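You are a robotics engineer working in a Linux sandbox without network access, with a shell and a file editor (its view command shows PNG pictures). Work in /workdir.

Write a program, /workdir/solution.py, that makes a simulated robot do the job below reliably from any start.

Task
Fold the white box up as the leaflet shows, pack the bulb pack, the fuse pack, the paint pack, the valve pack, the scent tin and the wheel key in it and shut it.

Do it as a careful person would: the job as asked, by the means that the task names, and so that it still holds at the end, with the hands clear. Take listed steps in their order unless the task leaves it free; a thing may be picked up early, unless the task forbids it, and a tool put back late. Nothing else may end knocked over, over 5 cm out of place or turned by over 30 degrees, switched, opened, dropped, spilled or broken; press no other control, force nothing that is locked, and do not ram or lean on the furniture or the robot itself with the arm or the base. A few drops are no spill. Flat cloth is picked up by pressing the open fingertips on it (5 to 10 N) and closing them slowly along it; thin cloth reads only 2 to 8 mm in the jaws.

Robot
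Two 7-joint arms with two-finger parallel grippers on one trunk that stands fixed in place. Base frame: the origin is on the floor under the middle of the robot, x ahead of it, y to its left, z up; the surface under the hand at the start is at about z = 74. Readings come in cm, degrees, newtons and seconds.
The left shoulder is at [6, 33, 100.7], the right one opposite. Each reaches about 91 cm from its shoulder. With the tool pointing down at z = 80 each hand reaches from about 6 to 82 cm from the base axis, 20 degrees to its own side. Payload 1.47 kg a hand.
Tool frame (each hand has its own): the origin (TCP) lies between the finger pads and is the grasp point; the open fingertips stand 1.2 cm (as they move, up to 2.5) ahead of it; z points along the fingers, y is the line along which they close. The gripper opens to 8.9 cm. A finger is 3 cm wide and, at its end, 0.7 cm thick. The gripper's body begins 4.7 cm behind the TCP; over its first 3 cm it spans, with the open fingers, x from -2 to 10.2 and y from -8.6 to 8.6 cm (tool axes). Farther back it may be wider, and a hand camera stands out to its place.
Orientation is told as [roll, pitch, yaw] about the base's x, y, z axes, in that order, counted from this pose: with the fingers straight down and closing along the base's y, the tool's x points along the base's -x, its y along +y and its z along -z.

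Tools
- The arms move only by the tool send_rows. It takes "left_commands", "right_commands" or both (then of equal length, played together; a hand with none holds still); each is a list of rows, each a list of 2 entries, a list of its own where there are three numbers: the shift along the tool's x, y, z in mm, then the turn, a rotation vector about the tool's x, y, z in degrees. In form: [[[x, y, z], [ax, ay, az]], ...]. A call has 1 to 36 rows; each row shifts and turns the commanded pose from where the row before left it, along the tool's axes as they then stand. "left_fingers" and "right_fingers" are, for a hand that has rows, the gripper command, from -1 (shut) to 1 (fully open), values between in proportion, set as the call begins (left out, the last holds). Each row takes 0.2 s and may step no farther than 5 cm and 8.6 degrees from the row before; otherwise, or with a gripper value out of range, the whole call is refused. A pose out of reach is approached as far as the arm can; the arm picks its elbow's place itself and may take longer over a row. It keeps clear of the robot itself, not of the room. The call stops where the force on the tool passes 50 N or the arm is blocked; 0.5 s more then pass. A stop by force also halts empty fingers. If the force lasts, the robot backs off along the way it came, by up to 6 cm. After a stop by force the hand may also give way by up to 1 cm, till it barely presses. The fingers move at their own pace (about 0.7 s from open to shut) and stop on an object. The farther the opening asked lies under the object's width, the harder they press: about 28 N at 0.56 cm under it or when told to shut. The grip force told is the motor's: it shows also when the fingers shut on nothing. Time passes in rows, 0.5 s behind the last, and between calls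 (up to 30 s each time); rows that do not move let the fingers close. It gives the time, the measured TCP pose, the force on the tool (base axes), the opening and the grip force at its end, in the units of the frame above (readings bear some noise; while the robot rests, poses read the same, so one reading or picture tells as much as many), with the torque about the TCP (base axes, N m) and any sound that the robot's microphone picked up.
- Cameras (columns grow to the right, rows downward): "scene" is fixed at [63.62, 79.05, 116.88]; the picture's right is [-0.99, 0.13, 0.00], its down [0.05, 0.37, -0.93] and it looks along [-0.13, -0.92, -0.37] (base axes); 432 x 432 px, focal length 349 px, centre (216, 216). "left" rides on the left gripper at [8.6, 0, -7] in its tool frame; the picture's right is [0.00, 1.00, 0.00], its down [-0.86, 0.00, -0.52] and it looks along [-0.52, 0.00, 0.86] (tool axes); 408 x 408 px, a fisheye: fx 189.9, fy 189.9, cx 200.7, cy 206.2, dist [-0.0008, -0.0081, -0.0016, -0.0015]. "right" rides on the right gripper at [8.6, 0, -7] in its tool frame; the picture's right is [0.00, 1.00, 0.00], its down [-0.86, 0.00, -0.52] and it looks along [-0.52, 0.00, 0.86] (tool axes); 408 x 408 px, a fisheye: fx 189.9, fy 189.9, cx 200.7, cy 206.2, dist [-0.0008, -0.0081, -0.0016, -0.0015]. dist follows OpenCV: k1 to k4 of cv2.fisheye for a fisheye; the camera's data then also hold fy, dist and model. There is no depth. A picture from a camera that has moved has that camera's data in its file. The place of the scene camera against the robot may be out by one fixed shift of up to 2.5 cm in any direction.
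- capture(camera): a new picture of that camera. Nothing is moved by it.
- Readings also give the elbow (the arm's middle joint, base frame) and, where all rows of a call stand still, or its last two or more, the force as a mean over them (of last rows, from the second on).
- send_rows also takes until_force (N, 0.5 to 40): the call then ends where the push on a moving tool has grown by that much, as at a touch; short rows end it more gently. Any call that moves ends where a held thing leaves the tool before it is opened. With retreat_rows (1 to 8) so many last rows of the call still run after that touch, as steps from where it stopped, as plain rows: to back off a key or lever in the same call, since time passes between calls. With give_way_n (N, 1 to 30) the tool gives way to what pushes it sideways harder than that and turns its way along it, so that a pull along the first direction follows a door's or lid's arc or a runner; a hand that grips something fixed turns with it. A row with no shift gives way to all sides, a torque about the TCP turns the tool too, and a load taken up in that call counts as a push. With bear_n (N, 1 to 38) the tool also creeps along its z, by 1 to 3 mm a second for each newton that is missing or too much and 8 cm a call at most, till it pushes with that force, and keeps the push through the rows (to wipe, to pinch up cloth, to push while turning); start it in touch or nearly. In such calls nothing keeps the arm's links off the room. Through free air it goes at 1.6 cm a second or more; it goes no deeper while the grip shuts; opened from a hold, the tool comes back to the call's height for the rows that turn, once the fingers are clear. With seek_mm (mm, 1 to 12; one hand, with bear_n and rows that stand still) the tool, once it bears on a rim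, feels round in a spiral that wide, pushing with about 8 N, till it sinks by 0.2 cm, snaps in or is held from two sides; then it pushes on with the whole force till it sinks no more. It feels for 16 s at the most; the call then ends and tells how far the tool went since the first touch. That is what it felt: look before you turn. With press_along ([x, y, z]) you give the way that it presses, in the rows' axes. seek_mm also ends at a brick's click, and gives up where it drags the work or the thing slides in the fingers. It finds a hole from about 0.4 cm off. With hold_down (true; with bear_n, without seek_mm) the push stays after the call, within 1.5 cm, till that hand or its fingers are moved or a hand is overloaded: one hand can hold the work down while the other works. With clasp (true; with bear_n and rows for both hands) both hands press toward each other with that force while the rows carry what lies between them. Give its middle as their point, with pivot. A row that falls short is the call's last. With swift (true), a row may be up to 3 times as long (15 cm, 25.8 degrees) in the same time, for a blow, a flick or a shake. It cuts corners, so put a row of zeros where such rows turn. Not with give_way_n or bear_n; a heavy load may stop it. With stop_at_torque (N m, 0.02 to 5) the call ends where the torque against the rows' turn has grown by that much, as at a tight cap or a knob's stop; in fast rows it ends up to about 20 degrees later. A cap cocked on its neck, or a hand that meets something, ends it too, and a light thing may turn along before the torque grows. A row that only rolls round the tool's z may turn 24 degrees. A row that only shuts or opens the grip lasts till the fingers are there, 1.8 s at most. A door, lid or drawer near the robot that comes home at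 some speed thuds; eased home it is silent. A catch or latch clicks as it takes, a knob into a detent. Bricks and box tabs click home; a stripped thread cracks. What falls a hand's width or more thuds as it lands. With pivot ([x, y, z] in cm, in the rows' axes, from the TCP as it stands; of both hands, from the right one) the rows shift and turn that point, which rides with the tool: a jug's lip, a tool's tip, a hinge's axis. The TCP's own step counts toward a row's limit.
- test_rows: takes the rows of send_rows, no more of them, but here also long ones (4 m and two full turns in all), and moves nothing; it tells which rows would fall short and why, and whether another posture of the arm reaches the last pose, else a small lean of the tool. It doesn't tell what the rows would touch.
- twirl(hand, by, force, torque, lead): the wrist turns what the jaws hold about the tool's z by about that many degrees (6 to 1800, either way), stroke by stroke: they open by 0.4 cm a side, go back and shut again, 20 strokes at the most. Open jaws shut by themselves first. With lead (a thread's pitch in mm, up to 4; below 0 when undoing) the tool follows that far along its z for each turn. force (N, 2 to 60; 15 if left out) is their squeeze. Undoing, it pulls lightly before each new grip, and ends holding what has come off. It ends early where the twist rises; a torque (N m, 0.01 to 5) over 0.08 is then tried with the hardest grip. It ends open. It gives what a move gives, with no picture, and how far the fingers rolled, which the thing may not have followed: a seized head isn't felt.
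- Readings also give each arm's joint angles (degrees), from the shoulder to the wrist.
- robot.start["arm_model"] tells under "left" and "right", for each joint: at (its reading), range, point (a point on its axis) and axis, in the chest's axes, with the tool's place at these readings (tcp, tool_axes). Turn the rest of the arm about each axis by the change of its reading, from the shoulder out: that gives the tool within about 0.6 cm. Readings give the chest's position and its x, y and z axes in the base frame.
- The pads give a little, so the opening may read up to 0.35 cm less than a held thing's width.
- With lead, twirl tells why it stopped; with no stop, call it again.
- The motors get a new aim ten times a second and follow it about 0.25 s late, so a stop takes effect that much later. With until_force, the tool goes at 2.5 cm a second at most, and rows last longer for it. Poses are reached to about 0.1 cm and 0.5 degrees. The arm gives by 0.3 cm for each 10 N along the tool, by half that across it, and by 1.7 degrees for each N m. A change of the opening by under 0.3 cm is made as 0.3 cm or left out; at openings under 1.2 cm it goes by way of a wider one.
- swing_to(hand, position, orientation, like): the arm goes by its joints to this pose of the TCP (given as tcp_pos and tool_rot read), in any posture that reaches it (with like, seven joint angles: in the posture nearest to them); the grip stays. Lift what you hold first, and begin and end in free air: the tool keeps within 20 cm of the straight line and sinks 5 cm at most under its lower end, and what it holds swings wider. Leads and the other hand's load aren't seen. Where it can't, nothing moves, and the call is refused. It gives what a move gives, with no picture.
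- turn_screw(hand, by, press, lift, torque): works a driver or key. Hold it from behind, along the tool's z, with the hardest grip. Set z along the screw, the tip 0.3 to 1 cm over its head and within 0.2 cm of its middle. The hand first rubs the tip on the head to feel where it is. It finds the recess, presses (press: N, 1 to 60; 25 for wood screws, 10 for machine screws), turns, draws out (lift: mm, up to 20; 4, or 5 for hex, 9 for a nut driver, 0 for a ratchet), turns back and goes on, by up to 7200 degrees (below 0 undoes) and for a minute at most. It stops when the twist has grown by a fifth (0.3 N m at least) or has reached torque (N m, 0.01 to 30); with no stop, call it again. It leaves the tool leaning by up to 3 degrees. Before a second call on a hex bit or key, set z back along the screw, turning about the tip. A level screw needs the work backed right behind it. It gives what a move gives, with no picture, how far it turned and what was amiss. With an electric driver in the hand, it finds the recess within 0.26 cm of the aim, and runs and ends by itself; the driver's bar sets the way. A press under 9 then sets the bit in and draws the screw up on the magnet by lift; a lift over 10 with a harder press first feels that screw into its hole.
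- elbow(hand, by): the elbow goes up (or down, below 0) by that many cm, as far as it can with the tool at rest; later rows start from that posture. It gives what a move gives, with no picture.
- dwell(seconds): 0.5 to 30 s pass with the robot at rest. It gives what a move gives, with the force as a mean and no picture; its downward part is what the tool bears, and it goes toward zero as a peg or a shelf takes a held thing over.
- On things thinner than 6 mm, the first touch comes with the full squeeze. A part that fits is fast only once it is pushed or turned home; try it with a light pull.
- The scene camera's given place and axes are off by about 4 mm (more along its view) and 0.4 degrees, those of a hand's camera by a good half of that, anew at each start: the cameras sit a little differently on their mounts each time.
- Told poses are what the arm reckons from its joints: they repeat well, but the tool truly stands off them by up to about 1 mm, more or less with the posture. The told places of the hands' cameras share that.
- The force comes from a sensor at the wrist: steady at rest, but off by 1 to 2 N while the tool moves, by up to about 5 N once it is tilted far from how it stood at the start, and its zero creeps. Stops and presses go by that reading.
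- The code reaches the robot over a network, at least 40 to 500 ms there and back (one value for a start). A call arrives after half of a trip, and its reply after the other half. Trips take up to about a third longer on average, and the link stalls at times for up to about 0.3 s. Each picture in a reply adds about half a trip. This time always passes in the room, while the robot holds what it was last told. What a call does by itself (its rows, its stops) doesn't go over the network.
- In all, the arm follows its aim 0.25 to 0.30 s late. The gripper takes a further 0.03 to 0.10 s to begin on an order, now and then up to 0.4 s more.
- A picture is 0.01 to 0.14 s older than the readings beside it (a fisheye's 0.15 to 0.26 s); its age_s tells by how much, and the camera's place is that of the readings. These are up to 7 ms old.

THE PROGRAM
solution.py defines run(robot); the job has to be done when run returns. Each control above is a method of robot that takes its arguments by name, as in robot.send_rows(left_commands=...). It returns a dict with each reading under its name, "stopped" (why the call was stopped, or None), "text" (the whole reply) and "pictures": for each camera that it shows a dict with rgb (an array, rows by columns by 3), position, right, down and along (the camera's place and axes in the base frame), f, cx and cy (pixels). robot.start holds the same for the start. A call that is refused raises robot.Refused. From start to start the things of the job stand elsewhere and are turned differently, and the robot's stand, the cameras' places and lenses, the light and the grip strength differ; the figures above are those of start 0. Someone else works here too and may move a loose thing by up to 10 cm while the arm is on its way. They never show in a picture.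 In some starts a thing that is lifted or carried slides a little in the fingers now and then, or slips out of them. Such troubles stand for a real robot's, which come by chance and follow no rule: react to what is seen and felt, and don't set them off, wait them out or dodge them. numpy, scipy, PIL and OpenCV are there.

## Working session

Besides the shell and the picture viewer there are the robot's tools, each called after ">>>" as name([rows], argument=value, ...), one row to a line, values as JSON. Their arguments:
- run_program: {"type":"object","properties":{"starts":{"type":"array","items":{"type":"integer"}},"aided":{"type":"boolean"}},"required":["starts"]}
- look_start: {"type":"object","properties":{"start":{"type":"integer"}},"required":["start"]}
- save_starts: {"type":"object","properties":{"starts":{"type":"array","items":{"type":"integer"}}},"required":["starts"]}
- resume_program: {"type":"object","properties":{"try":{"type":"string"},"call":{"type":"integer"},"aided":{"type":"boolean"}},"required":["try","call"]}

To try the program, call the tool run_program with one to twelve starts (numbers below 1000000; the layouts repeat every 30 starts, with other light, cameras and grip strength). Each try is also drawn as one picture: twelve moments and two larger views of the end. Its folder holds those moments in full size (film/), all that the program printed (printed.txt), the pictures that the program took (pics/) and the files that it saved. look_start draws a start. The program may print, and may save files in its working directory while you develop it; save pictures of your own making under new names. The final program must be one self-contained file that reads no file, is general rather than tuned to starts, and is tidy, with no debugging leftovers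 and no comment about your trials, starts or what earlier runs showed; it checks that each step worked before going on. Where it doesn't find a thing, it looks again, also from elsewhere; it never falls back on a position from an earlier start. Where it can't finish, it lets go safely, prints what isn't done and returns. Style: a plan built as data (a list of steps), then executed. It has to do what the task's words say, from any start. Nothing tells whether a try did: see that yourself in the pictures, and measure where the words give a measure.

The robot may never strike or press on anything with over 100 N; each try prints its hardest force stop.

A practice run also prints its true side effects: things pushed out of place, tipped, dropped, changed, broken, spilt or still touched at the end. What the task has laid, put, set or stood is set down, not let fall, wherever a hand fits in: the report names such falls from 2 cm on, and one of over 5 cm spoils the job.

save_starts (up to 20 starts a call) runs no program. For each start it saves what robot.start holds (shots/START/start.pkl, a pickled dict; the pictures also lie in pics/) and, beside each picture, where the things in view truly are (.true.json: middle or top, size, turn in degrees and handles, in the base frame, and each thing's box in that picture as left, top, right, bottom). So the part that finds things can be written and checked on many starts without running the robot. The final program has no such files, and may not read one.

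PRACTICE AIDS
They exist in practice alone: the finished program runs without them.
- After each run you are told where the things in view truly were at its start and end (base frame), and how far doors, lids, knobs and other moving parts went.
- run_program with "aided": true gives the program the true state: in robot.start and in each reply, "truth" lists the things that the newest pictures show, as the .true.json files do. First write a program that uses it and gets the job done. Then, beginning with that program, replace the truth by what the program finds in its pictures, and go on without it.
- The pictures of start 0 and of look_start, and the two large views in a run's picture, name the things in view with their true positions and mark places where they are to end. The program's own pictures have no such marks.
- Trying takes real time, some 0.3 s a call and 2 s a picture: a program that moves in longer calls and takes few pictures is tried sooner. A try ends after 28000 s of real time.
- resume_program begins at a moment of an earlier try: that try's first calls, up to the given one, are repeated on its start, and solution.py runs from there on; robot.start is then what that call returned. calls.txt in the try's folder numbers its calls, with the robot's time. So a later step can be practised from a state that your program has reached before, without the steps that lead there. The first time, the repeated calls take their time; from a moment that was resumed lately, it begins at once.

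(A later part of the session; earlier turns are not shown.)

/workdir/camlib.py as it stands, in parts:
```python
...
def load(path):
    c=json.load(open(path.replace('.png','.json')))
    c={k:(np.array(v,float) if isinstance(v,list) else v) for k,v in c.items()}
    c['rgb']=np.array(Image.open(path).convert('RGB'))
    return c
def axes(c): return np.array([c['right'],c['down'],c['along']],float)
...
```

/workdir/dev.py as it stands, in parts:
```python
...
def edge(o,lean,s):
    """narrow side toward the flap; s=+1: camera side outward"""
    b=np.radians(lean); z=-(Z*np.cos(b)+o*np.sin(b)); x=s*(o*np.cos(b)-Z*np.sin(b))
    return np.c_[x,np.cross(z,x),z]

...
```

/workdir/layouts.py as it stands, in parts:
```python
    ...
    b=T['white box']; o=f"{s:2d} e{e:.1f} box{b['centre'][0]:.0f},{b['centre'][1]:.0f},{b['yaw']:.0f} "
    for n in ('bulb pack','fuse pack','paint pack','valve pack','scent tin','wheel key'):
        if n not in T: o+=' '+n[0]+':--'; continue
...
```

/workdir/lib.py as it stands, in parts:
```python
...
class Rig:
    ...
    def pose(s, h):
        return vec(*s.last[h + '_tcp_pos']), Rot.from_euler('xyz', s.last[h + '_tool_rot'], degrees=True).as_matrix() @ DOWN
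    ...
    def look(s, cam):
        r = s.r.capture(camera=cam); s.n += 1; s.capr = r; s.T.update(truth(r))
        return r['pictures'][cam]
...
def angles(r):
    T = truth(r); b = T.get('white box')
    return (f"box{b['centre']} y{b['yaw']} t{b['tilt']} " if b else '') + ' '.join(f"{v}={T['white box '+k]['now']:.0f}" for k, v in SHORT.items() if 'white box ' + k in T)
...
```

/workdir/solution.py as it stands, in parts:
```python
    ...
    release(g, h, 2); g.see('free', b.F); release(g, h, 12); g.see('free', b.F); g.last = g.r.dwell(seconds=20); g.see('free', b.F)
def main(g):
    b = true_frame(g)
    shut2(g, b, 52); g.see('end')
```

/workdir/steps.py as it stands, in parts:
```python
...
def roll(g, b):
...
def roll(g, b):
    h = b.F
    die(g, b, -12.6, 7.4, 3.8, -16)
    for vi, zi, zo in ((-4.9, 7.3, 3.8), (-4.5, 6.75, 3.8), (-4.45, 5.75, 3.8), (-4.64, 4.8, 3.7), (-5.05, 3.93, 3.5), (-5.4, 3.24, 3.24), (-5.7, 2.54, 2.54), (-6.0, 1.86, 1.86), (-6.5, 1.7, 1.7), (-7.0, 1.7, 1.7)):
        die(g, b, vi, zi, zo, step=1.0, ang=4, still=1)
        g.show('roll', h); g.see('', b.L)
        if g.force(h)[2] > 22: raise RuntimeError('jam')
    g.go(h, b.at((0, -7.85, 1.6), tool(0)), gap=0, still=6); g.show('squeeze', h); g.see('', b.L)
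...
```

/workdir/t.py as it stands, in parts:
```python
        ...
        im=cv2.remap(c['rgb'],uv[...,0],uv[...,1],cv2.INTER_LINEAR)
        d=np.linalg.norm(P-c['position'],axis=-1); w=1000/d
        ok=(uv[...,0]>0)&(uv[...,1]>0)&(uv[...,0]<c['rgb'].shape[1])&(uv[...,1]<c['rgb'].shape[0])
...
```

View /workdir/tmp/m.png

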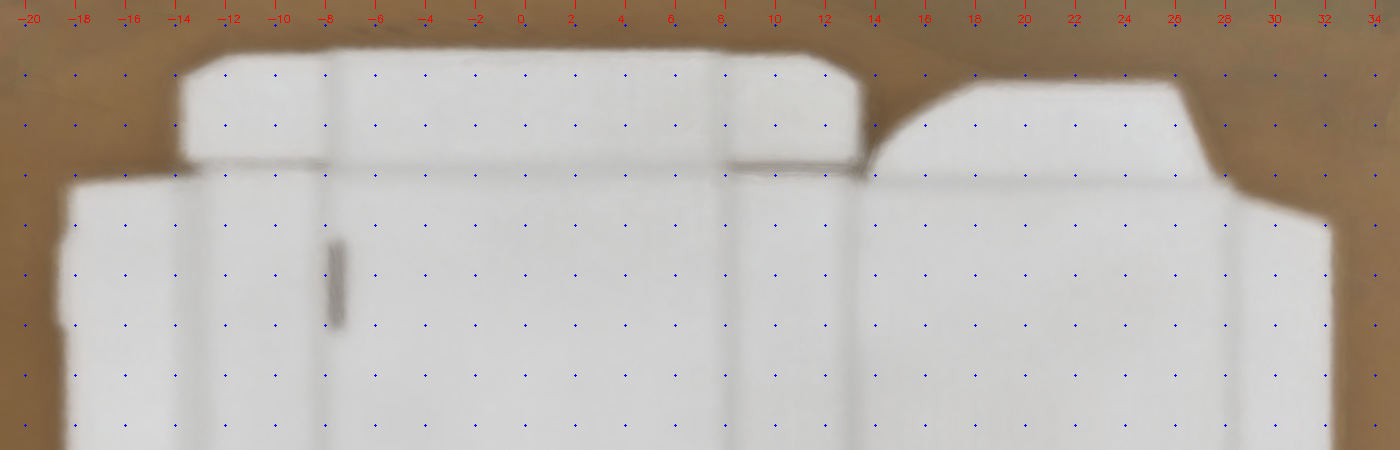

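```bash
cd /workdir; for r in 033 034 035 036; do echo "== $r"; python - <<EOF
s=open('runs/${r}_start28/solution.py').read(); print(s[s.rindex('def main'):])
EOF
done; tail -32 runs/033_start28/printed.txt | cut -c1-170;  cut -c1-170 runs/034_start28/printed.txt | head -30
```

```text
== 033
def main(g):
    b = true_frame(g); h = b.F
    sync(g); g.rise(b.L, 6)
    precrease2(g, b); raise_front(g,b); roll2(g,b,3)
    release(g, b.L, 3); g.see('free', b.L)
    p, R = g.pose(h)
    g.go(h, (p + Z * 0.1, R), gap=0, still=8); g.show('squeeze', h); g.see('', b.L)
    g.go(h, (p + Z * 0.3, R), still=8); g.show('squeeze', h); g.see('', b.L)

== 034
def main(g):
    b = true_frame(g); h = b.F
    p, R = g.pose(h)
    g.go(h, (p, R), still=15); g.show('wait', h); g.see('', b.L)
    for k in range(4):
        g.go(h, (p + Z * 0.3, R), (p, R), step=0.15, still=3); g.show('updown', h); g.see('', b.L)
    for k in range(3):
        g.go(h, (p, rot(b.B[:, 0], 3) @ R), (p, rot(b.B[:, 0], -3) @ R), (p, R), ang=1.5, still=3); g.show('rock', h); g.see('', b.L)
    g.go(h, g.pose(h), gap=5, still=3); g.see('open', b.L)

== 035
def main(g):
    b = true_frame(g); h = b.F
    g.rise(h, 7)
    R = tool(0)
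    g.go(h, b.at((1, -7.9, 6.2), R), gap=0, still=3)
    for z in np.arange(5.3, 2.9, -0.3):
        g.go(h, b.at((1, -7.9 + 0.15 * (5.3 - z), z), R), still=1); g.show('push', h); g.see('', b.L)
        if g.force(h)[2] > 32: break
    g.rise(h, 5); g.see('free', b.L); g.last = g.r.dwell(seconds=10); g.see('free', b.L)

== 036
def main(g):
    b = true_frame(g)
    g.go(b.F, b.at((0, -25, 20), tool(0)))
    for a, v in ((6, 17), (-12, 17), (-4, 30)):
        g.go(b.L, b.at((a, v, 9), tool(0, 180, 25)), still=2); g.see('look', b.L)

[8 hold] t=243 l p[48.42, -18.41, 76.33] F[-1.0, 1.1, 28.6] g0.0/15.9 
[10 lifted] t=251 r p[41.55, -22.62, 79.66] F[-0.7, -3.3, 2.4] g0.0/15.9 | l p[48.43, -18.36, 76.33] F[-1.2, 1.3, 28.8] g0.0/16.4 
[11 lifted] box[47.4, -8.7, 74.2] y0.0 t0 IW=11 WT=94 FW=-0 LFE=76 RFE=76 RBE=84 LS=78 RS=77
[14 free] box[47.4, -8.7, 74.2] y0.0 t0 IW=1 WT=55 FW=-0 LFE=76 RFE=76 RBE=84 LS=78 RS=77
[21 lifted] t=278 r p[46.54, -19.25, 79.55] F[-1.6, -3.9, -0.3] g0.0/16.0 | l p[47.71, -6.23, 76.6] F[-0.3, 0.8, 25.7] g0.0/16.3 
[22 lifted] box[47.4, -8.4, 74.1] y-1.0 t0 IW=1 WT=53 FW=83 LFE=92 LBE=82 RFE=92 RBE=84 BW=0
[25 free] box[47.4, -8.4, 74.1] y0.0 t0 IW=1 WT=53 FW=45 LBE=82 RBE=84 LS=76 RS=75 BW=0
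[27 roll] t=291 r p[50.49, -17.33, 81.22] F[0.0, -2.0, 0.6] g4.98/0.5 
[28 ] box[47.4, -8.4, 74.1] y0.0 t0 IW=2 WT=65 FW=79 LBE=82 RFE=93 RBE=84 RS=75 BW=0
[29 roll] t=293 r p[50.55, -16.52, 81.05] F[-0.4, -0.9, 2.6] g4.79/0.1 
[30 ] box[47.4, -8.4, 74.1] y0.0 t0 IW=5 WT=74 FW=83 LBE=82 RFE=101 RBE=84 RS=81 BW=0
[31 roll] t=294 r p[50.53, -16.1, 80.72] F[-0.5, -0.1, 4.1] g4.48/0.9 
[32 ] box[47.4, -8.4, 74.1] y0.0 t0 IW=8 WT=85 FW=82 LBE=82 RFE=100 RBE=84 RS=87 BW=0
[33 roll] t=296 r p[50.55, -15.8, 80.31] F[-1.7, -0.8, 7.0] g4.26/1.4 
[34 ] box[47.4, -8.4, 74.1] y0.0 t0 IW=12 WT=94 FW=82 LBE=82 RFE=95 RBE=84 RS=91 BW=0
[35 roll] t=297 r p[50.58, -15.53, 80.02] F[-1.8, 1.2, 8.1] g3.88/2.0 
[36 ] box[47.4, -8.4, 74.1] y0.0 t0 IW=30 WT=87 FW=84 LBE=82 RFE=93 RBE=84 RS=91 BW=0
[38 roll] t=300 r p[50.61, -15.64, 79.11] F[0.5, 2.9, 4.1] g3.46/2.0 
[39 ] box[47.4, -8.5, 74.1] y-1.0 t0 IW=47 WT=89 FW=87 LBE=82 RFE=90 RBE=84 RS=91 BW=0
[40 roll] t=302 r p[50.56, -15.76, 78.12] F[0.5, 2.2, 4.0] g3.23/1.2 
[41 ] box[47.4, -8.6, 74.1] y-1.0 t0 IW=51 WT=98 FW=88 LBE=82 RFE=90 RBE=84 RS=91 BW=0
[42 roll] t=303 r p[50.57, -15.95, 77.73] F[0.1, 2.5, 3.8] g2.74/1.4 
[43 ] box[47.4, -8.6, 74.1] y-1.0 t0 IW=59 WT=98 FW=89 LBE=82 RFE=90 RBE=84 RS=91 BW=0
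[45 free] box[47.3, -9.1, 74.1] y0.0 t0 IW=57 WT=97 FW=89 LFE=90 RFE=90 RBE=84 RS=91 BW=0
[46 squeeze] t=307 r p[50.59, -16.26, 77.62] F[-0.1, -1.2, 3.0] g2.24/17.5 
[47 ] box[47.3, -9.0, 74.2] y0.0 t0 IW=70 WT=91 FW=89 LFE=90 RFE=90 RBE=84 RS=89 BW=0
[48 squeeze] t=310 r p[50.56, -16.27, 77.78] F[0.0, -0.9, 0.9] g1.98/16.1 
[49 ] box[47.3, -8.9, 74.3] y0.0 t1 IW=82 WT=83 FW=89 LFE=90 RFE=90 RBE=84 RS=89 BW=0
[1 wait] t=314 r p[50.56, -16.27, 77.79] F[0.0, -0.9, 0.9] g1.94/15.5 
[2 ] box[47.3, -8.8, 74.3] y0.0 t1 IW=84 WT=82 FW=89 LFE=90 RFE=90 RBE=84 RS=89 BW=0
[3 updown] t=316 r p[50.55, -16.25, 77.81] F[0.4, 0.3, 0.9] g1.79/13.0 
[4 ] box[47.3, -8.8, 74.3] y0.0 t1 IW=89 WT=79 FW=89 LFE=90 RFE=90 RBE=84 RS=89 BW=1
[5 updown] t=318 r p[50.53, -16.27, 77.81] F[0.3, -0.5, 0.5] g1.37/16.5 
[6 ] box[47.3, -8.6, 74.2] y0.0 t1 IW=102 WT=71 FW=89 LFE=90 RFE=90 RBE=84 RS=89 BW=1
[7 updown] t=320 r p[50.53, -16.29, 77.77] F[0.4, -0.2, -0.1] g1.1/11.9 
[8 ] box[47.3, -8.5, 74.2] y0.0 t1 IW=108 WT=70 FW=90 LFE=90 RFE=90 RBE=84 RS=89 BW=1
[9 updown] t=323 r p[50.57, -16.28, 77.73] F[0.1, -0.4, -0.5] g0.91/19.7 
[10 ] box[47.4, -8.4, 74.2] y0.0 t0 IW=109 WT=71 FW=90 LFE=90 RFE=90 RBE=84 RS=89 BW=0
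[11 rock] t=326 r p[50.54, -16.25, 77.71] F[0.1, -0.4, -0.7] g0.91/20.3 
[12 ] box[47.3, -8.4, 74.2] y0.0 t0 IW=108 WT=72 FW=90 LFE=90 RFE=90 RBE=84 RS=88 BW=0
[13 rock] t=330 r p[50.59, -16.25, 77.73] F[0.1, -0.4, -0.7] g0.91/19.7 
[14 ] box[47.4, -8.4, 74.2] y0.0 t0 IW=107 WT=73 FW=90 LFE=90 RFE=90 RBE=84 RS=88 BW=0
[15 rock] t=334 r p[50.58, -16.28, 77.77] F[0.2, -0.3, -0.6] g0.91/20.0 
[16 ] box[47.4, -8.4, 74.3] y0.0 t0 IW=106 WT=74 FW=90 LFE=90 RFE=90 RBE=84 RS=88 BW=0
[18 open] box[47.4, -8.5, 74.2] y0.0 t0 IW=103 WT=76 FW=90 LFE=90 RFE=90 RBE=84 RS=88 BW=0
```

```bash
cd /workdir; cut -c1-170 runs/035_start28/printed.txt | head -42; cut -c1-170 runs/036_start28/printed.txt | head -12
```

```text
[3 push] t=339 r p[48.39, -16.46, 81.73] F[0.2, -0.3, 0.0] g0.0/16.4 
[4 ] box[47.4, -8.5, 74.2] y0.0 t0 IW=103 WT=76 FW=90 LBE=82 RFE=90 RBE=84 RS=88 BW=0
[5 push] t=341 r p[48.5, -16.32, 81.59] F[-0.7, -0.7, 2.7] g0.0/15.7 
[6 ] box[47.4, -8.4, 74.1] y0.0 t0 IW=100 WT=79 FW=90 LBE=82 RFE=90 RBE=84 RS=89 BW=0
   !! 7 heard: click, click
[7 push] t=342 r p[48.5, -16.3, 81.54] F[-2.1, -1.8, 9.0] g0.0/14.3 
[8 ] box[47.4, -8.4, 74.1] y0.0 t0 IW=98 WT=81 FW=90 LBE=82 RFE=90 RBE=84 RS=89 BW=0
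[9 push] t=343 r p[48.57, -16.18, 81.53] F[-2.8, -2.0, 13.1] g0.0/13.7 
[10 ] box[47.5, -8.4, 74.1] y0.0 t0 IW=98 WT=82 FW=90 LBE=82 RFE=91 RBE=84 RS=89 BW=0
[11 push] t=344 r p[48.57, -16.08, 81.47] F[-6.4, -4.6, 20.6] g0.0/14.0 
[12 ] box[47.5, -8.4, 74.1] y0.0 t0 IW=95 WT=84 FW=91 LBE=82 RFE=91 RBE=84 RS=89 BW=0
[13 push] t=346 r p[48.57, -16.06, 81.43] F[-8.0, -6.3, 27.7] g0.0/14.0 
[14 ] box[47.5, -8.4, 74.1] y0.0 t0 IW=91 WT=88 FW=91 LBE=82 RFE=91 RBE=84 RS=89 BW=0
[15 push] t=347 r p[48.58, -16.09, 81.41] F[-9.9, -7.6, 33.2] g0.0/13.9 
[16 ] box[47.5, -8.4, 74.1] y0.0 t0 IW=90 WT=90 FW=91 LBE=82 RFE=91 RBE=84 RS=89 BW=0
[18 free] box[47.5, -8.3, 74.2] y0.0 t0 IW=90 WT=90 FW=89 LBE=82 RFE=90 RBE=84 RS=89 BW=0
[19 free] box[47.5, -8.3, 74.2] y0.0 t0 IW=90 WT=90 FW=89 LBE=82 RFE=90 RBE=84 RS=89 BW=0
[3 look] box[47.5, -8.3, 74.2] y0.0 t0 LBE=82 LW=0 RBE=84 RW=1 RS=89 FL=0 LID=-0 BW=0
[5 look] box[47.5, -8.3, 74.2] y0.0 t0 WT=90 LBE=82 LW=0 RBE=84 LS=89 FL=0 LID=-0 BW=0
[7 look] box[47.5, -8.3, 74.2] y0.0 t0 WT=90 FW=89 LBE=82 LW=0 RW=1 FL=0 LID=-0 BW=0
```

```bash
mkdir -p /workdir/src && cd /workdir/src && cat > a_geometry.py <<'EOF'
"""Fold the white mailer box, pack the six things in it and shut it.

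The flat blank is laid along the table's edge so that a finger gets under its panels. One hand holds
it down while the other folds each panel past square, because the creases spring back. The hand
cameras measure the box and its folds after every step. Lengths are in cm, angles in degrees.
"""
from collections import namedtuple

import cv2
import numpy as np
from scipy.ndimage import map_coordinates
from scipy.optimize import least_squares, minimize
from scipy.spatial.transform import Rotation

X, Y, Z = np.eye(3)
TABLE = 74.0
SIGN = {'left': 1, 'right': -1}


class Trouble(Exception):
    """A step went wrong; it may be tried again after a new look."""


# ---------------------------------------------------------------- geometry

def vec(*values):
    return np.array(values, float)


def norm(v):
    return float(np.linalg.norm(v))


def unit(v):
    return v / (np.linalg.norm(v, axis=-1, keepdims=True) + 1e-12)


def cos(angle):
    return np.cos(np.radians(angle))


def sin(angle):
    return np.sin(np.radians(angle))


def wrap(angle, period=360):
    return (angle + period / 2) % period - period / 2


def heading(angle):
    return vec(cos(angle), sin(angle), 0)


def bearing(v):
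    return float(np.degrees(np.arctan2(v[1], v[0])))


def spin(rotvec):
    return Rotation.from_rotvec(np.radians(rotvec)).as_matrix()


def turn(a, b):
    """Rotation vector from orientation a to orientation b, in the axes of a."""
    return np.degrees(Rotation.from_matrix(a.T @ b).as_rotvec())


def tool(camera=0, toward=0, lean=0):
    """Fingers down with the camera on the given bearing, the wrist then leant toward another bearing."""
    x = heading(camera)
    return spin(heading(toward + 90) * lean) @ np.c_[x, np.cross(-Z, x), -Z]

EOF
cat > b_box.py <<'EOF'

# ---------------------------------------------------------------- the box
# Box axes: origin on the table under the middle of the base, a away from the robot, v toward the lid.

HALF = 0.15                                    # half the card's thickness
SIDE, FRONT, BACK = 10.16, -8.16, 8.16         # where the creases lie on the flat blank
TOP, INNER, LID, WING, FLAP, EAR = -12.97, -13.62, 12.97, 9.7, 28.27, 7.83
WALL, TUCK = 4.8, 3.9                          # width of a wall, and of a wing or the flap
Panel = namedtuple('Panel', 'parent hinge out outline')
ENDS = {'far': 1, 'near': -1}


def blank_panels():
    def across(parent, v, out, half):
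        return Panel(parent, vec(0, v, HALF), out, half + [(-a, w) for a, w in half[::-1]])

    panels = {
        'base': across(None, 0, Y, [(SIDE, FRONT), (SIDE, BACK)]),
        'front wall': across('base', FRONT, -Y, [(SIDE, TOP), (SIDE, FRONT)]),
        'wall top': across('front wall', TOP, -Y, [(9.95, INNER), (9.95, TOP)]),
        'inner wall': across('wall top', INNER, -Y, [(3.7, -18.2), (4.0, -18.5), (7.2, -18.5), (7.5, -18.2),
                                                     (9.55, -18.2), (9.85, INNER)]),
        'back wall': across('base', BACK, Y, [(10.0, BACK), (10.0, LID)]),
        'lid': across('back wall', LID, Y, [(WING, LID), (WING, FLAP)]),
        'flap': across('lid', FLAP, Y, [(9.1, FLAP), (8.0, 32.2)]),
    }
    for end, s in ENDS.items():
        for name, parent, hinge, out, outline in (
            ('side', 'base', (SIDE, 0), X, [(SIDE, -EAR), (14.95, -EAR), (14.95, EAR), (SIDE, EAR)]),
            ('front ear', end + ' side', (0, -EAR), -Y,
             [(10.45, -13.7), (13.85, -13.7), (14.8, -11.8), (14.8, -EAR), (10.45, -EAR)]),
            ('back ear', end + ' side', (0, EAR), Y,
             [(10.45, EAR), (14.8, EAR), (14.8, 11.3), (13.8, 13.25), (10.45, 13.25)]),
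            ('wing', 'lid', (WING, 0), X,
             [(WING, 13.5), (11.1, 14.2), (12.1, 15.2), (13.6, 18), (13.6, 26), (WING, 27.5)]),
        ):
            flip = vec(s, 1, 1)
            panels[f'{end} {name}'] = Panel(parent, vec(*hinge, HALF) * flip, out * flip,
                                            [(s * a, v) for a, v in outline[::s]])
    return panels


PANELS = blank_panels()
NAMES = list(PANELS)


def family(name):
    """A panel and all that hang on it."""
    return [name] + [m for child, p in PANELS.items() if p.parent == name for m in family(child)]


def outline_points():
    """Rows of: panel, crease that the point lies on (or -1), point, way along the edge, way out."""
    rows = []
    for i, name in enumerate(NAMES):
        corners = np.array([(a, v, HALF) for a, v in PANELS[name].outline])
        for p, q in zip(corners, np.roll(corners, -1, 0)):
            along, n = unit(q - p), int(norm(q - p) / 0.6)
            for point in (p + (q - p) * (k + 0.5) / n for k in range(n)):
                crease = -1
                for j, (other, panel) in enumerate(PANELS.items()):
                    joined = other == name or panel.parent == name
                    inside = cv2.pointPolygonTest(np.float32(panel.outline), tuple(point[:2]), True) > -0.02
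                    if j and joined and inside and abs((point - panel.hinge) @ panel.out) < 0.02:
                        crease = j
                rows.append([i, crease, *point, *along, *np.cross(along, Z)])
    table = np.array(rows)
    return table[:, 0].astype(int), table[:, 1].astype(int), table[:, 2:5], table[:, 5:8], table[:, 8:]


OWNER, CREASE, POINT, ALONG, OUTWARD = outline_points()


class Box:
    """Where the box lies, which way its lid points and how far each panel is folded."""

    def __init__(self, x, y, lid, folds=None):
        self.centre, self.lid = vec(x, y, TABLE), lid
        self.folds = dict(folds or dict.fromkeys(NAMES, 0.0))
        self.side = 1 if sin(lid) > 0 else -1
        self.axes = np.c_[self.side * heading(lid - 90), heading(lid), Z]
        self.rear, self.fore = ('left', 'right')[::self.side]      # the hands on the lid's and the front's side

    def moved(self, dx=0.0, dy=0.0, dturn=0.0, folds=None):
        return Box(self.centre[0] + dx, self.centre[1] + dy, self.lid + dturn, {**self.folds, **(folds or {})})

    def world(self, point):
        return self.centre + np.asarray(point, float) @ self.axes.T

    def local(self, point):
        return (point - self.centre) @ self.axes

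    def at(self, point, rot, spot):
        """The hand's pose that puts a spot of the tool on a point; point and rot are in box axes."""
        return self.world(vec(*point) - rot @ vec(*spot)), self.axes @ rot @ np.diag([1.0, self.side, 1.0])

    def spot_of(self, pose, spot):
        return self.local(pose[0] + pose[1] @ (vec(*spot) * vec(1, self.side, 1)))

    def frames(self):
        """For each panel, the rotation and the shift that take the flat blank's points to the base frame."""
        bends = spin([np.cross(p.out, Z) * self.folds[name] for name, p in PANELS.items()])
        placed = {None: (self.axes, self.centre)}
        for (name, panel), bend in zip(PANELS.items(), bends):
            rot, shift = placed[panel.parent]
            placed[name] = rot @ bend, shift + rot @ (panel.hinge - bend @ panel.hinge)
        return np.array([placed[n][0] for n in NAMES]), np.array([placed[n][1] for n in NAMES])

    def corners(self):
        return [np.array([(a, v, HALF) for a, v in p.outline]) @ rot.T + shift
                for p, rot, shift in zip(PANELS.values(), *self.frames())]

EOF
cat > c_vision.py <<'EOF'

# ---------------------------------------------------------------- pictures

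CELL = 0.5                                     # the map of the table top
MAP_X, MAP_Y = np.arange(20, 110, CELL), np.arange(-80, 80, CELL)
MAP = np.stack([*np.meshgrid(MAP_X, MAP_Y, indexing='ij'), np.full((len(MAP_X), len(MAP_Y)), TABLE)], -1)


def cells(points):
    """Map column and row of points, as OpenCV draws them."""
    return np.stack([points[..., 1] - MAP_Y[0], points[..., 0] - MAP_X[0]], -1) / CELL


def pick(image, uv, order=1):
    return map_coordinates(image, [uv[..., 1], uv[..., 0]], order=order, mode='constant')


class Shot:
    """A picture from a hand's camera, with what is needed to measure in it."""

    def __init__(self, hand, picture, gap, mount):
        self.hand = hand
        self.told = vec(*picture['position']), np.array([picture[k] for k in ('right', 'down', 'along')], float)
        self.focal = vec(picture['f'], picture.get('fy', picture['f']))
        self.middle = vec(picture['cx'], picture['cy'])
        self.lens = np.r_[np.asarray(picture.get('dist', np.zeros(4)), float)[::-1], 1.0]
        self.remount(mount)
        self.rgb = cv2.GaussianBlur(np.asarray(picture['rgb'], np.float32), (0, 0), 0.6)
        red, green, blue = np.moveaxis(self.rgb, -1, 0)
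        self.light = np.log(green + 20)
        self.warmth = (red - blue) / (red + blue + 20)
        rows, columns = np.indices(red.shape)
        off = (np.stack([columns, rows], -1) - self.middle) / self.focal * 190
        fingers = np.abs(np.abs(off[..., 0]) - 8.4 * gap) < 22 + 1.5 * gap + np.clip(off[..., 1] - 50, 0, 50) * 1.7
        hand_itself = (off[..., 1] > 100) | (fingers & (off[..., 1] > 12))
        self.usable = ((np.hypot(off[..., 0], off[..., 1]) < 190) & ~hand_itself).astype(np.float32)

    def remount(self, mount):
        """Correct the told place of the camera by a shift and a turn in its own axes."""
        self.eye, self.axes = self.told[0] + mount[:3] @ self.told[1], spin(mount[3:]) @ self.told[1]

    def project(self, points):
        q = (points - self.eye) @ self.axes.T
        r = np.hypot(q[..., 0], q[..., 1]) + 1e-9
        angle = np.minimum(np.arctan2(r, q[..., 2]), 1.4)
        return self.middle + self.focal * q[..., :2] * (angle * np.polyval(self.lens, angle ** 2) / r)[..., None]

    def on_plane(self, uv, z):
        flat = (np.asarray(uv, float) - self.middle) / self.focal
        angle = radius = norm(flat)
        for _ in range(6):
            angle = radius / np.polyval(self.lens, angle ** 2)
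        ray = np.r_[unit(flat) * np.sin(angle), np.cos(angle)] @ self.axes
        return self.eye + ray * (z - self.eye[2]) / min(ray[2], -1e-3)

    def from_above(self):
        """Maps of the table's plane: where it shows bare wood, and where something white."""
        uv = self.project(MAP)
        seen, warmth, light = pick(self.usable, uv, 0) > 0, pick(self.warmth, uv), pick(self.light, uv)
        warm = seen & (warmth > 0.17)
        if warm.sum() < 200:
            return warm, warm
        wood, level = np.median(warmth[warm]), np.median(light[warm])
        bare = seen & (np.abs(warmth - wood) < 0.12) & (light < level + 0.3)
        return bare, seen & (warmth < wood - 0.2) & (light > level + 0.1)

    def edge_strength(self, uv, normal, offsets):
        """How much each place along the normals looks like the edge of a piece of card, from 0 to 1."""
        places = uv[:, None] + normal[:, None] * offsets[:, None]
        step = normal[:, None] * 0.9
        light, warmth = (pick(image, places + step) - pick(image, places - step)
                         for image in (self.light, self.warmth))
        raw = np.maximum(0.6 * np.abs(light) + 1.5 * np.where((warmth > 0) | (light > 0), warmth, 0), 0)
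        return raw / (raw + 0.15)


# ---------------------------------------------------------------- finding the box

def outline_in(shot, box, wanted=None):
    """The outline points that a picture shows: their numbers, which face is seen, pixels and normals."""
    rots, shifts = box.frames()
    index = np.arange(len(OWNER)) if wanted is None else np.flatnonzero(np.isin(OWNER, wanted))
    rot = rots[OWNER[index]]
    point, along, outward = (np.einsum('nij,nj->ni', rot, v[index]) for v in (POINT, ALONG, OUTWARD))
    point += shifts[OWNER[index]]
    face = np.sign(np.sum((shot.eye - point) * rot[:, :, 2], 1))
    point += HALF * face[:, None] * rot[:, :, 2]
    uv = shot.project(point)
    folded = vec(*(box.folds[n] for n in NAMES))[CREASE[index]] > 40
    shown = (pick(shot.usable, uv, 0) > 0) & ((CREASE[index] < 0) | (folded & (face < 0)))
    for i, panel in enumerate(PANELS.values()):
        start, eye = (point - shifts[i]) @ rots[i], (shot.eye - shifts[i]) @ rots[i]
        share = (HALF - start[:, 2]) / (eye[2] - start[:, 2] + 1e-9)
        crossing = (start + share[:, None] * (eye - start))[:, :2]
        corners = cv2.convexHull(np.float32(panel.outline))[:, 0]
        sides = np.roll(corners, -1, 0) - corners
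        inside = np.all((crossing[:, None] - corners) * unit(sides[:, ::-1] * (-1, 1)) @ vec(1, 1) > -0.1, 1)
        shown &= ~(inside & (share > 0.005) & (share < 1) & (OWNER[index] != i))
    run = shot.project(point + 0.2 * along) - uv
    shown &= np.linalg.norm(run, axis=1) > 0.3
    normal = unit(run[:, ::-1] * (1, -1))
    normal *= np.where(np.sum(normal * (shot.project(point + 0.2 * outward) - uv), 1) < 0, -1, 1)[:, None]
    return index[shown], face[shown], uv[shown], normal[shown]


def edge_matches(shot, box, reach):
    """For each outline point in view, the likeliest edge within reach (pixels) and its strength."""
    index, face, uv, normal = outline_in(shot, box)
    offsets = np.linspace(-reach, reach, int(8 * reach) + 1)
    strength = shot.edge_strength(uv, normal, offsets)
    best = np.argmax(strength * (1 - 0.25 * (offsets / reach) ** 2), 1)
    return index, face, uv + normal * offsets[best, None], normal, strength[np.arange(len(best)), best]


def agreement(shots, box, reach=1.5):
    """The share of the outline in view that has an edge under it."""
    strength = np.concatenate([edge_matches(shot, box, reach)[4] for shot in shots])
    return float(np.sum(strength > 0.45) / (len(strength) + 10))


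def fit_box(shots, box, free=(), mounts=None, reaches=(6, 3, 2)):
    """Lay the outline on the pictures' edges. Named folds and the cameras' mounts may be fitted too."""
    hands = sorted(mounts or ())
    slack = np.r_[[10, 10, 30], np.full(len(free), 8.0), np.tile([0.2] * 3 + [0.25] * 3, len(hands))]

    def trial(change):
        for shot in shots if hands else ():
            shot.remount(mounts[shot.hand] + change[3 + len(free):].reshape(-1, 6)[hands.index(shot.hand)])
        return box.moved(*change[:3], {n: box.folds[n] + d for n, d in zip(free, change[3:])})

    def misfit(change, matches):
        rots, shifts = trial(change).frames()
        parts = []
        for shot, (index, face, target, normal, strength) in zip(shots, matches):
            point = np.einsum('nij,nj->ni', rots[OWNER[index]], POINT[index] + np.outer(face, Z) * HALF)
            error = np.sum((shot.project(point + shifts[OWNER[index]]) - target) * normal, 1)
            parts.append(np.sign(error) * np.sqrt(np.log1p(error ** 2)) * np.clip(3 * strength - 1, 0, 1))
        return np.concatenate(parts + [change / slack])

    change = np.zeros(len(slack))
    for reach in reaches:
        matches = [edge_matches(shot, trial(change), reach) for shot in shots]
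        change = least_squares(misfit, change, args=(matches,), x_scale=slack, max_nfev=15).x
    box = trial(change)
    for hand, delta in zip(hands, change[3 + len(free):].reshape(-1, 6)):
        mounts[hand] = mounts[hand] + delta
    return box


def read_fold(shots, box, name, low, high):
    """The box with one fold set to the angle at which its panel best fits the pictures."""
    wanted = [NAMES.index(n) for n in family(name)]

    def score(angle):
        total = 0.0
        for shot in shots:
            _, _, uv, normal = outline_in(shot, box.moved(folds={name: angle}), wanted)
            total += np.sum(shot.edge_strength(uv, normal, vec(-0.6, 0, 0.6)).max(1) - 0.3)
        return total

    return box.moved(folds={name: max(np.arange(low, high + 1, 2.0), key=score)})


def search_box(shot, box, turns):
    """Find the box anywhere on the table by its white shape, trying it turned by each of the angles."""
    bare, white = shot.from_above()
    evidence, pad = np.float32(white) - np.float32(bare), 70
    evidence = np.pad(evidence, pad)
    found = []
    for angle in turns:
        trial, shape = box.moved(dturn=angle), np.zeros((2 * pad + 1, 2 * pad + 1), np.uint8)
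        for corners in trial.corners():
            rise = np.minimum((corners[:, 2:] - TABLE) / (shot.eye[2] - TABLE), 0.6)
            shadow = shot.eye + (corners - shot.eye) / (1 - rise)
            cv2.fillPoly(shape, [np.int32(np.round(cells(shadow) - cells(box.centre) + pad))], 1)
        template = 2 * np.float32(shape) - cv2.dilate(shape, np.ones((11, 11), np.uint8))
        _, best, _, (column, row) = cv2.minMaxLoc(cv2.matchTemplate(evidence, template, cv2.TM_CCORR))
        found.append((best, angle, MAP[row, column] - box.centre))
    _, angle, shift = max(found, key=lambda f: f[0])
    return box.moved(shift[0], shift[1], angle)


def table_edge(shots):
    """The x of the table's near edge."""
    bare = np.any([shot.from_above()[0] for shot in shots], 0)
    bare = cv2.morphologyEx(np.uint8(bare), cv2.MORPH_OPEN, np.ones((3, 3), np.uint8))[:, np.abs(MAP_Y) < 45]
    starts = MAP_X[np.argmax(bare, 0)][bare.any(0)]
    return float(np.percentile(starts, 25)) - CELL / 2 if len(starts) > 30 else None

EOF
cd /workdir; cat > vt.py <<'EOF'
import json,pickle,time
for f in ('a_geometry','b_box','c_vision'): exec(open(f'/workdir/src/{f}.py').read())
from PIL import Image
np.set_printoptions(precision=2,suppress=True,linewidth=200)
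def shot(path,gap=0,mount=np.zeros(6)):
    c=json.load(open(path.replace('.png','.json'))); c['rgb']=np.array(Image.open(path).convert('RGB'))
    return Shot('left' if 'left' in path else 'right',c,gap,mount)
def overlay(s,box,k=2):
    im=cv2.resize(np.uint8(s.rgb*(0.6+0.4*s.usable[...,None])),None,fx=k,fy=k,interpolation=cv2.INTER_CUBIC)[...,::-1].copy()
    if box is not None:
        i,f,uv,n=outline_in(s,box); st=edge_matches(s,box,1.5)[4]
        for p,q in zip(uv,st): cv2.circle(im,tuple(np.int32(np.round((p*k+(k-1)/2)*4))),4,(0,200,0) if q>0.45 else (0,0,255),-1,cv2.LINE_AA,2)
    return im
def sheet(ims,cols,out='/workdir/tmp/m.png'):
    ims=list(ims); ims+=[np.zeros_like(ims[0])]*(-len(ims)%cols)
    cv2.imwrite(out,np.vstack([np.hstack(ims[i:i+cols]) for i in range(0,len(ims),cols)]))
EOF
cat > tmp/t1.py <<'EOF'
exec(open('/workdir/vt.py').read())
L=pickle.load(open('layouts.pkl','rb')); print(len(OWNER))
ims=[]
for s,(e,T) in L.items():
    sh=[shot(f'shots/{s}/pics/000_{h}.png',8.87) for h in SIGN]; t=time.time()
    c=[fit_box([x],search_box(x,Box(60,0,90),range(0,360,4))) for x in sh]
    b=max(c,key=lambda b:agreement(sh,b,3)); b=fit_box(sh,b); tb=T['white box']
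    print(s,'e %.1f/%.1f'%(table_edge(sh),e),b.centre[:2]-tb['centre'][:2],'%.1f'%wrap(b.lid-90-tb['yaw']),'%.2f'%agreement(sh,b),['%.2f'%agreement(sh,x,3) for x in c],'%.1fs'%(time.time()-t))
    if s in (1,5): ims.append(overlay(sh[0],b))
sheet(ims,2)
EOF
python tmp/t1.py
```

```text
960
0 e 35.8/36.0 [-0.3  -0.35] 0.2 0.89 ['0.89', '0.90'] 0.7s
1 e 44.8/46.2 [-0.16  0.15] 0.1 0.81 ['0.81', '0.82'] 0.7s
2 e 40.8/41.0 [-0.15 -0.41] 0.5 0.82 ['0.83', '0.82'] 0.7s
3 e 44.8/44.8 [-0.24  0.19] 0.8 0.82 ['0.83', '0.82'] 0.7s
4 e 36.2/36.2 [-0.13  0.12] -0.0 0.89 ['0.91', '0.91'] 0.7s
5 e 36.2/36.5 [-0.09 -0.05] -0.2 0.83 ['0.84', '0.84'] 0.8s
6 e 40.2/41.0 [-0.21 -0.1 ] -0.0 0.82 ['0.83', '0.83'] 0.7s
7 e 35.8/36.5 [0.05 0.13] 0.2 0.85 ['0.85', '0.86'] 0.8s
8 e 44.8/45.2 [-0.33 -0.4 ] 0.3 0.81 ['0.82', '0.82'] 0.8s
9 e 40.8/41.0 [-0.13 -0.47] 0.3 0.88 ['0.89', '0.88'] 0.7s
10 e 36.0/36.2 [-0.07 -0.27] 0.0 0.83 ['0.84', '0.84'] 0.8s
11 e 40.2/40.8 [-0.32 -0.1 ] 0.2 0.88 ['0.88', '0.88'] 0.8s
12 e 35.8/36.0 [-0.23  0.1 ] -0.0 0.88 ['0.88', '0.88'] 0.7s
13 e 36.2/36.5 [-0.03  0.  ] 0.1 0.89 ['0.89', '0.63'] 0.8s
14 e 31.2/31.2 [ 0.   -0.02] 0.1 0.88 ['0.87', '0.87'] 0.7s
15 e 40.2/40.5 [-0.21 -0.11] -0.2 0.88 ['0.89', '0.88'] 0.7s
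16 e 39.8/41.0 [-0.46 -0.01] -0.3 0.79 ['0.80', '0.78'] 0.8s
17 e 35.8/35.8 [-0.26  0.01] -0.5 0.94 ['0.94', '0.94'] 0.9s
18 e 35.2/35.8 [-0.4  -0.37] 0.4 0.82 ['0.83', '0.83'] 0.8s
19 e 30.8/31.2 [-0.05 -0.19] 0.2 0.89 ['0.89', '0.89'] 0.8s
20 e 34.8/34.8 [-0.36 -0.46] -0.4 0.79 ['0.79', '0.79'] 0.7s
21 e 40.2/40.2 [-0.21 -0.16] 0.7 0.87 ['0.88', '0.88'] 0.8s
22 e 40.8/40.8 [-0.22 -0.11] 0.1 0.89 ['0.89', '0.89'] 0.9s
23 e 39.8/41.2 [-0.43 -0.12] 0.2 0.80 ['0.55', '0.79'] 0.8s
24 e 40.2/41.2 [-0.23 -0.01] 0.5 0.88 ['0.88', '0.87'] 0.9s
25 e 30.8/31.0 [-0.17  0.1 ] 0.1 0.84 ['0.84', '0.84'] 0.8s
26 e 40.2/40.2 [-0.28 -0.05] -0.5 0.89 ['0.88', '0.89'] 0.8s
27 e 40.2/40.2 [-0.49 -0.  ] 0.5 0.83 ['0.84', '0.84'] 0.8s
28 e 40.8/40.8 [-0.23 -0.45] -0.0 0.85 ['0.85', '0.86'] 0.8s
29 e 35.2/35.2 [-0.32  0.06] 0.3 0.88 ['0.87', '0.88'] 0.8s
```

View /workdir/tmp/m.png

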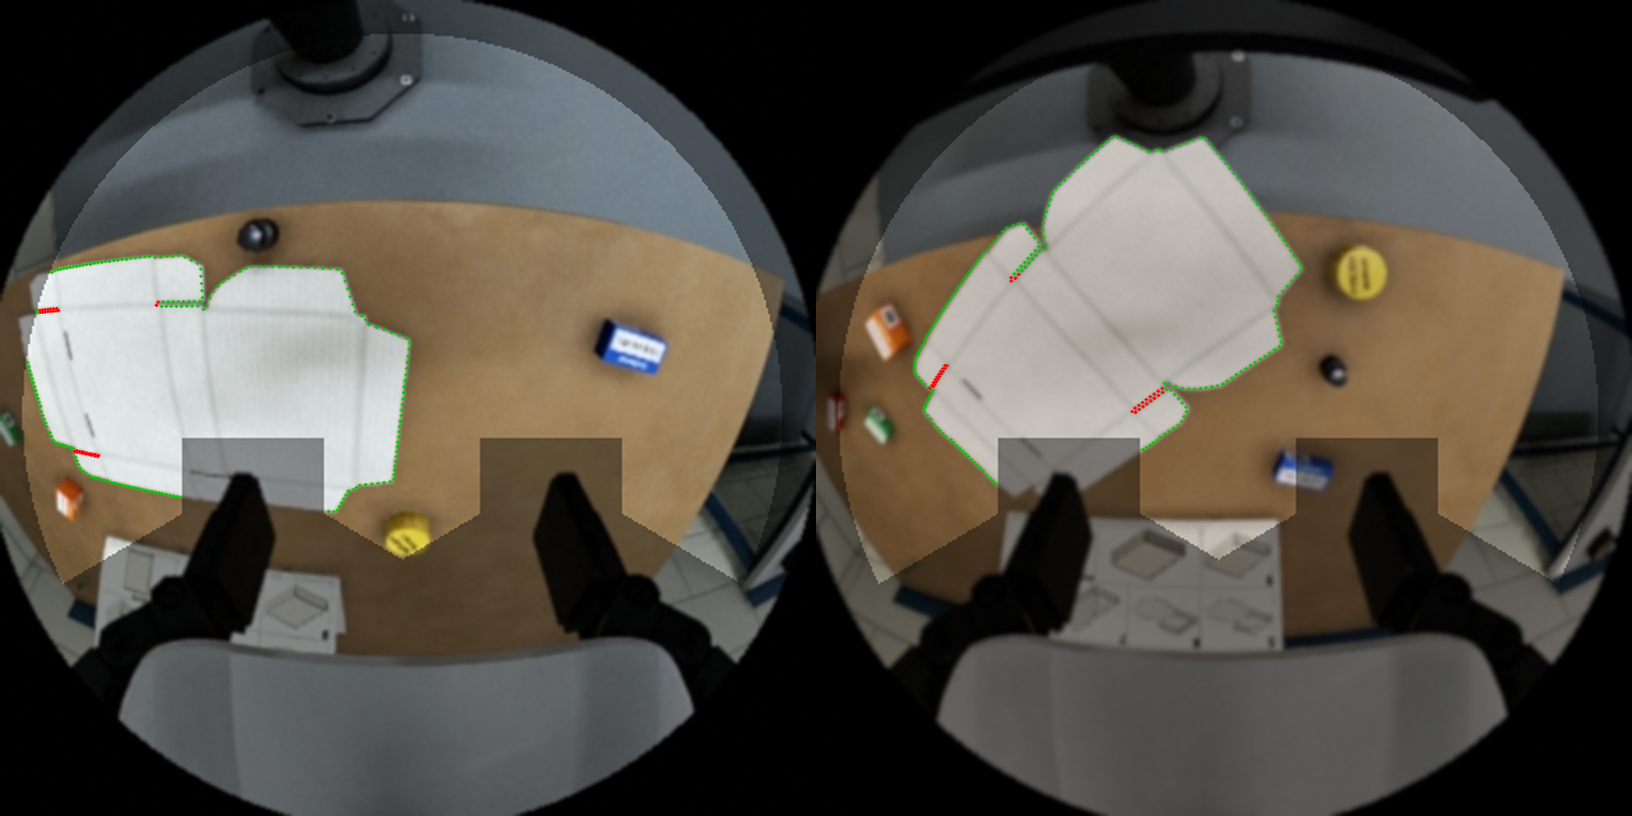

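```bash
cd /workdir; sed -i "s/self.middle = vec(picture\['cx'\], picture\['cy'\])/self.middle = vec(picture['cx'], picture['cy']) - 0.5/; s/off\[..., 1\]) < 190)/off[..., 1]) < 196)/" src/c_vision.py
cat > tmp/t2.py <<'EOF'
exec(open('/workdir/vt.py').read())
import matplotlib; 
EOF
cat > tmp/t2.py <<'EOF'
exec(open('/workdir/vt.py').read())
N=('bulb pack','fuse pack','paint pack','valve pack','scent tin','wheel key')
rows={n:[] for n in N}; plot=np.full((700,900,3),255,np.uint8); col=dict(zip(N,[(0,128,255),(0,160,0),(0,0,220),(255,0,0),(0,200,200),(0,0,0)]))
woods=[]
for s in range(30):
  for h in SIGN:
    x=shot(f'shots/{s}/pics/000_{h}.png',8.87); bare,white=x.from_above(); uv=x.project(MAP[bare]).astype(int); tp=x.rgb[uv[:,1],uv[:,0]]; wood=np.median(tp,0); woods.append(wood)
    def put(p,c,k):
        q=np.log((p+8)/(wood+8)); u=q[:,0]-q[:,1]; v=q[:,2]-q[:,1]
        for a,b in zip(u[::k],v[::k]): cv2.circle(plot,(int(300+a*250),int(450-b*220)),0,c,-1)
    put(tp,(120,120,120),40)
    for t in json.load(open(f'shots/{s}/pics/000_{h}.true.json'))['things']:
        if t['name'] in N and (h=='right')==(t['name'] in N[:3]):
            l,tt,r,b=t['box']; c=x.rgb[max(tt-3,0):b+3,max(l-3,0):r+3]
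            if x.usable[min((tt+b)//2,407),min((l+r)//2,407)]:
                rows[t['name']].append(cv2.resize(np.uint8(c[...,::-1]),(75,75),interpolation=cv2.INTER_NEAREST))
                if t['name']!='wheel key': put(c[3:-3,3:-3].reshape(-1,3),col[t['name']],3)
print(np.min(woods,0),np.max(woods,0),np.median(woods,0))
for a in np.arange(-1,2.1,0.5): cv2.putText(plot,'%.1f'%a,(int(300+a*250)-10,690),0,0.4,0); cv2.putText(plot,'%.1f'%a,(5,int(450-a*220)),0,0.4,0)
tile=np.vstack([np.hstack((rows[n]+[np.zeros((75,75,3),np.uint8)]*12)[:9]) for n in N]); tile=np.vstack([tile,np.zeros((250,675,3),np.uint8)])
cv2.imwrite('tmp/m.png',np.hstack([plot,tile]))
EOF
python tmp/t2.py
```

```text
Traceback (most recent call last):
  File "/workdir/tmp/t2.py", line 14, in <module>
    l,tt,r,b=t['box']; c=x.rgb[max(tt-3,0):b+3,max(l-3,0):r+3]
             ~^^^^^^^
KeyError: 'box'
```

View /workdir/tmp/m.png

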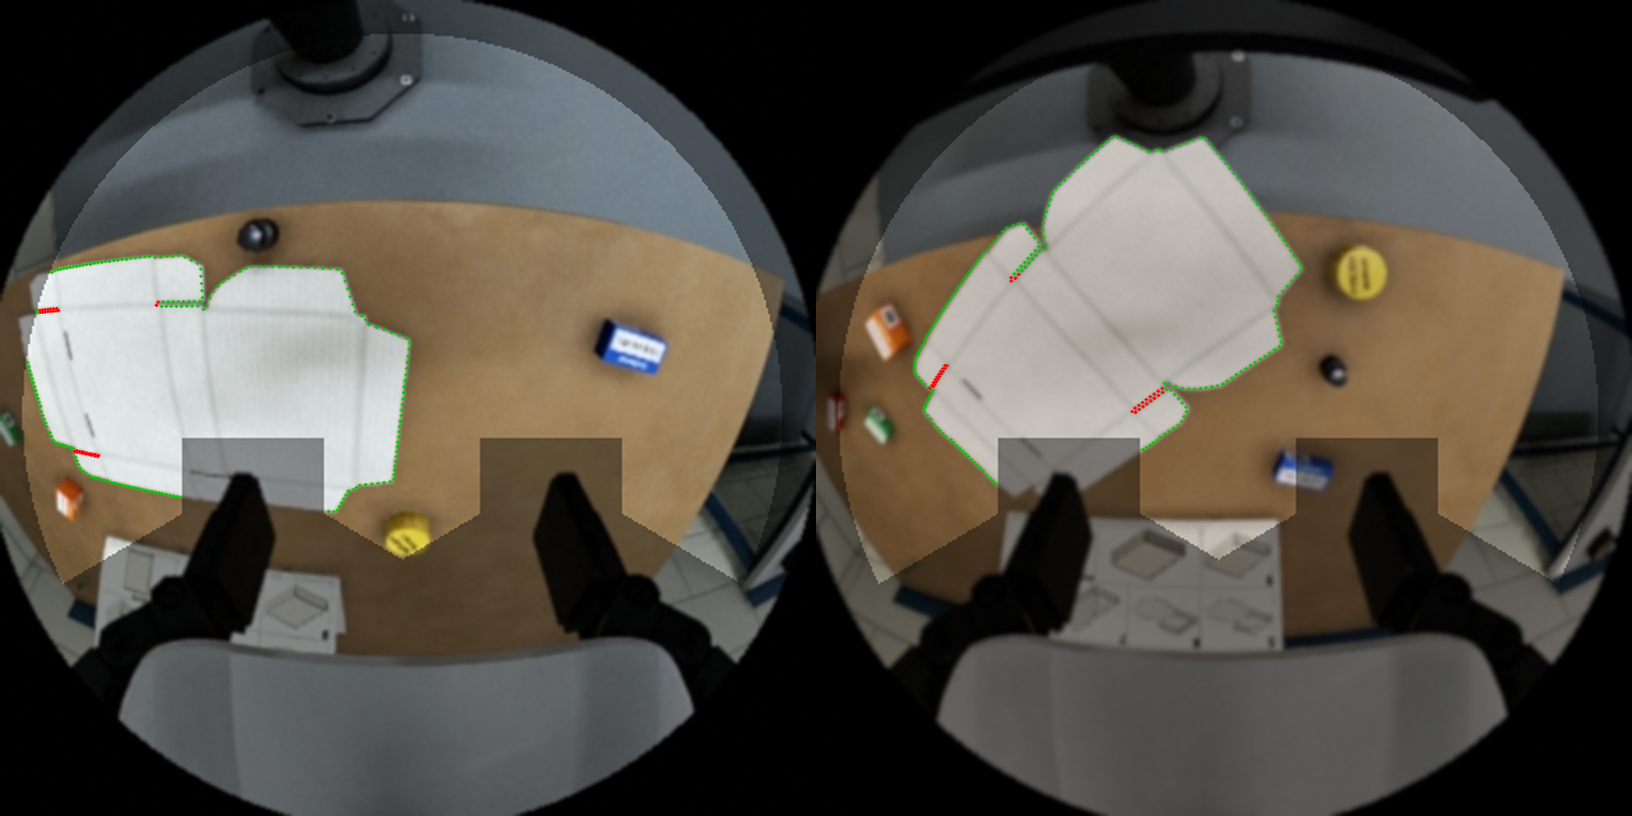

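```bash
cd /workdir; sed -i "s/if t\['name'\] in N and (h/if 'box' in t and t['name'] in N and (h/" tmp/t2.py; python tmp/t2.py
```

```text
[111.98  84.89  52.87] [179.79 141.96  94.28] [144.46 111.58  75.35]
```

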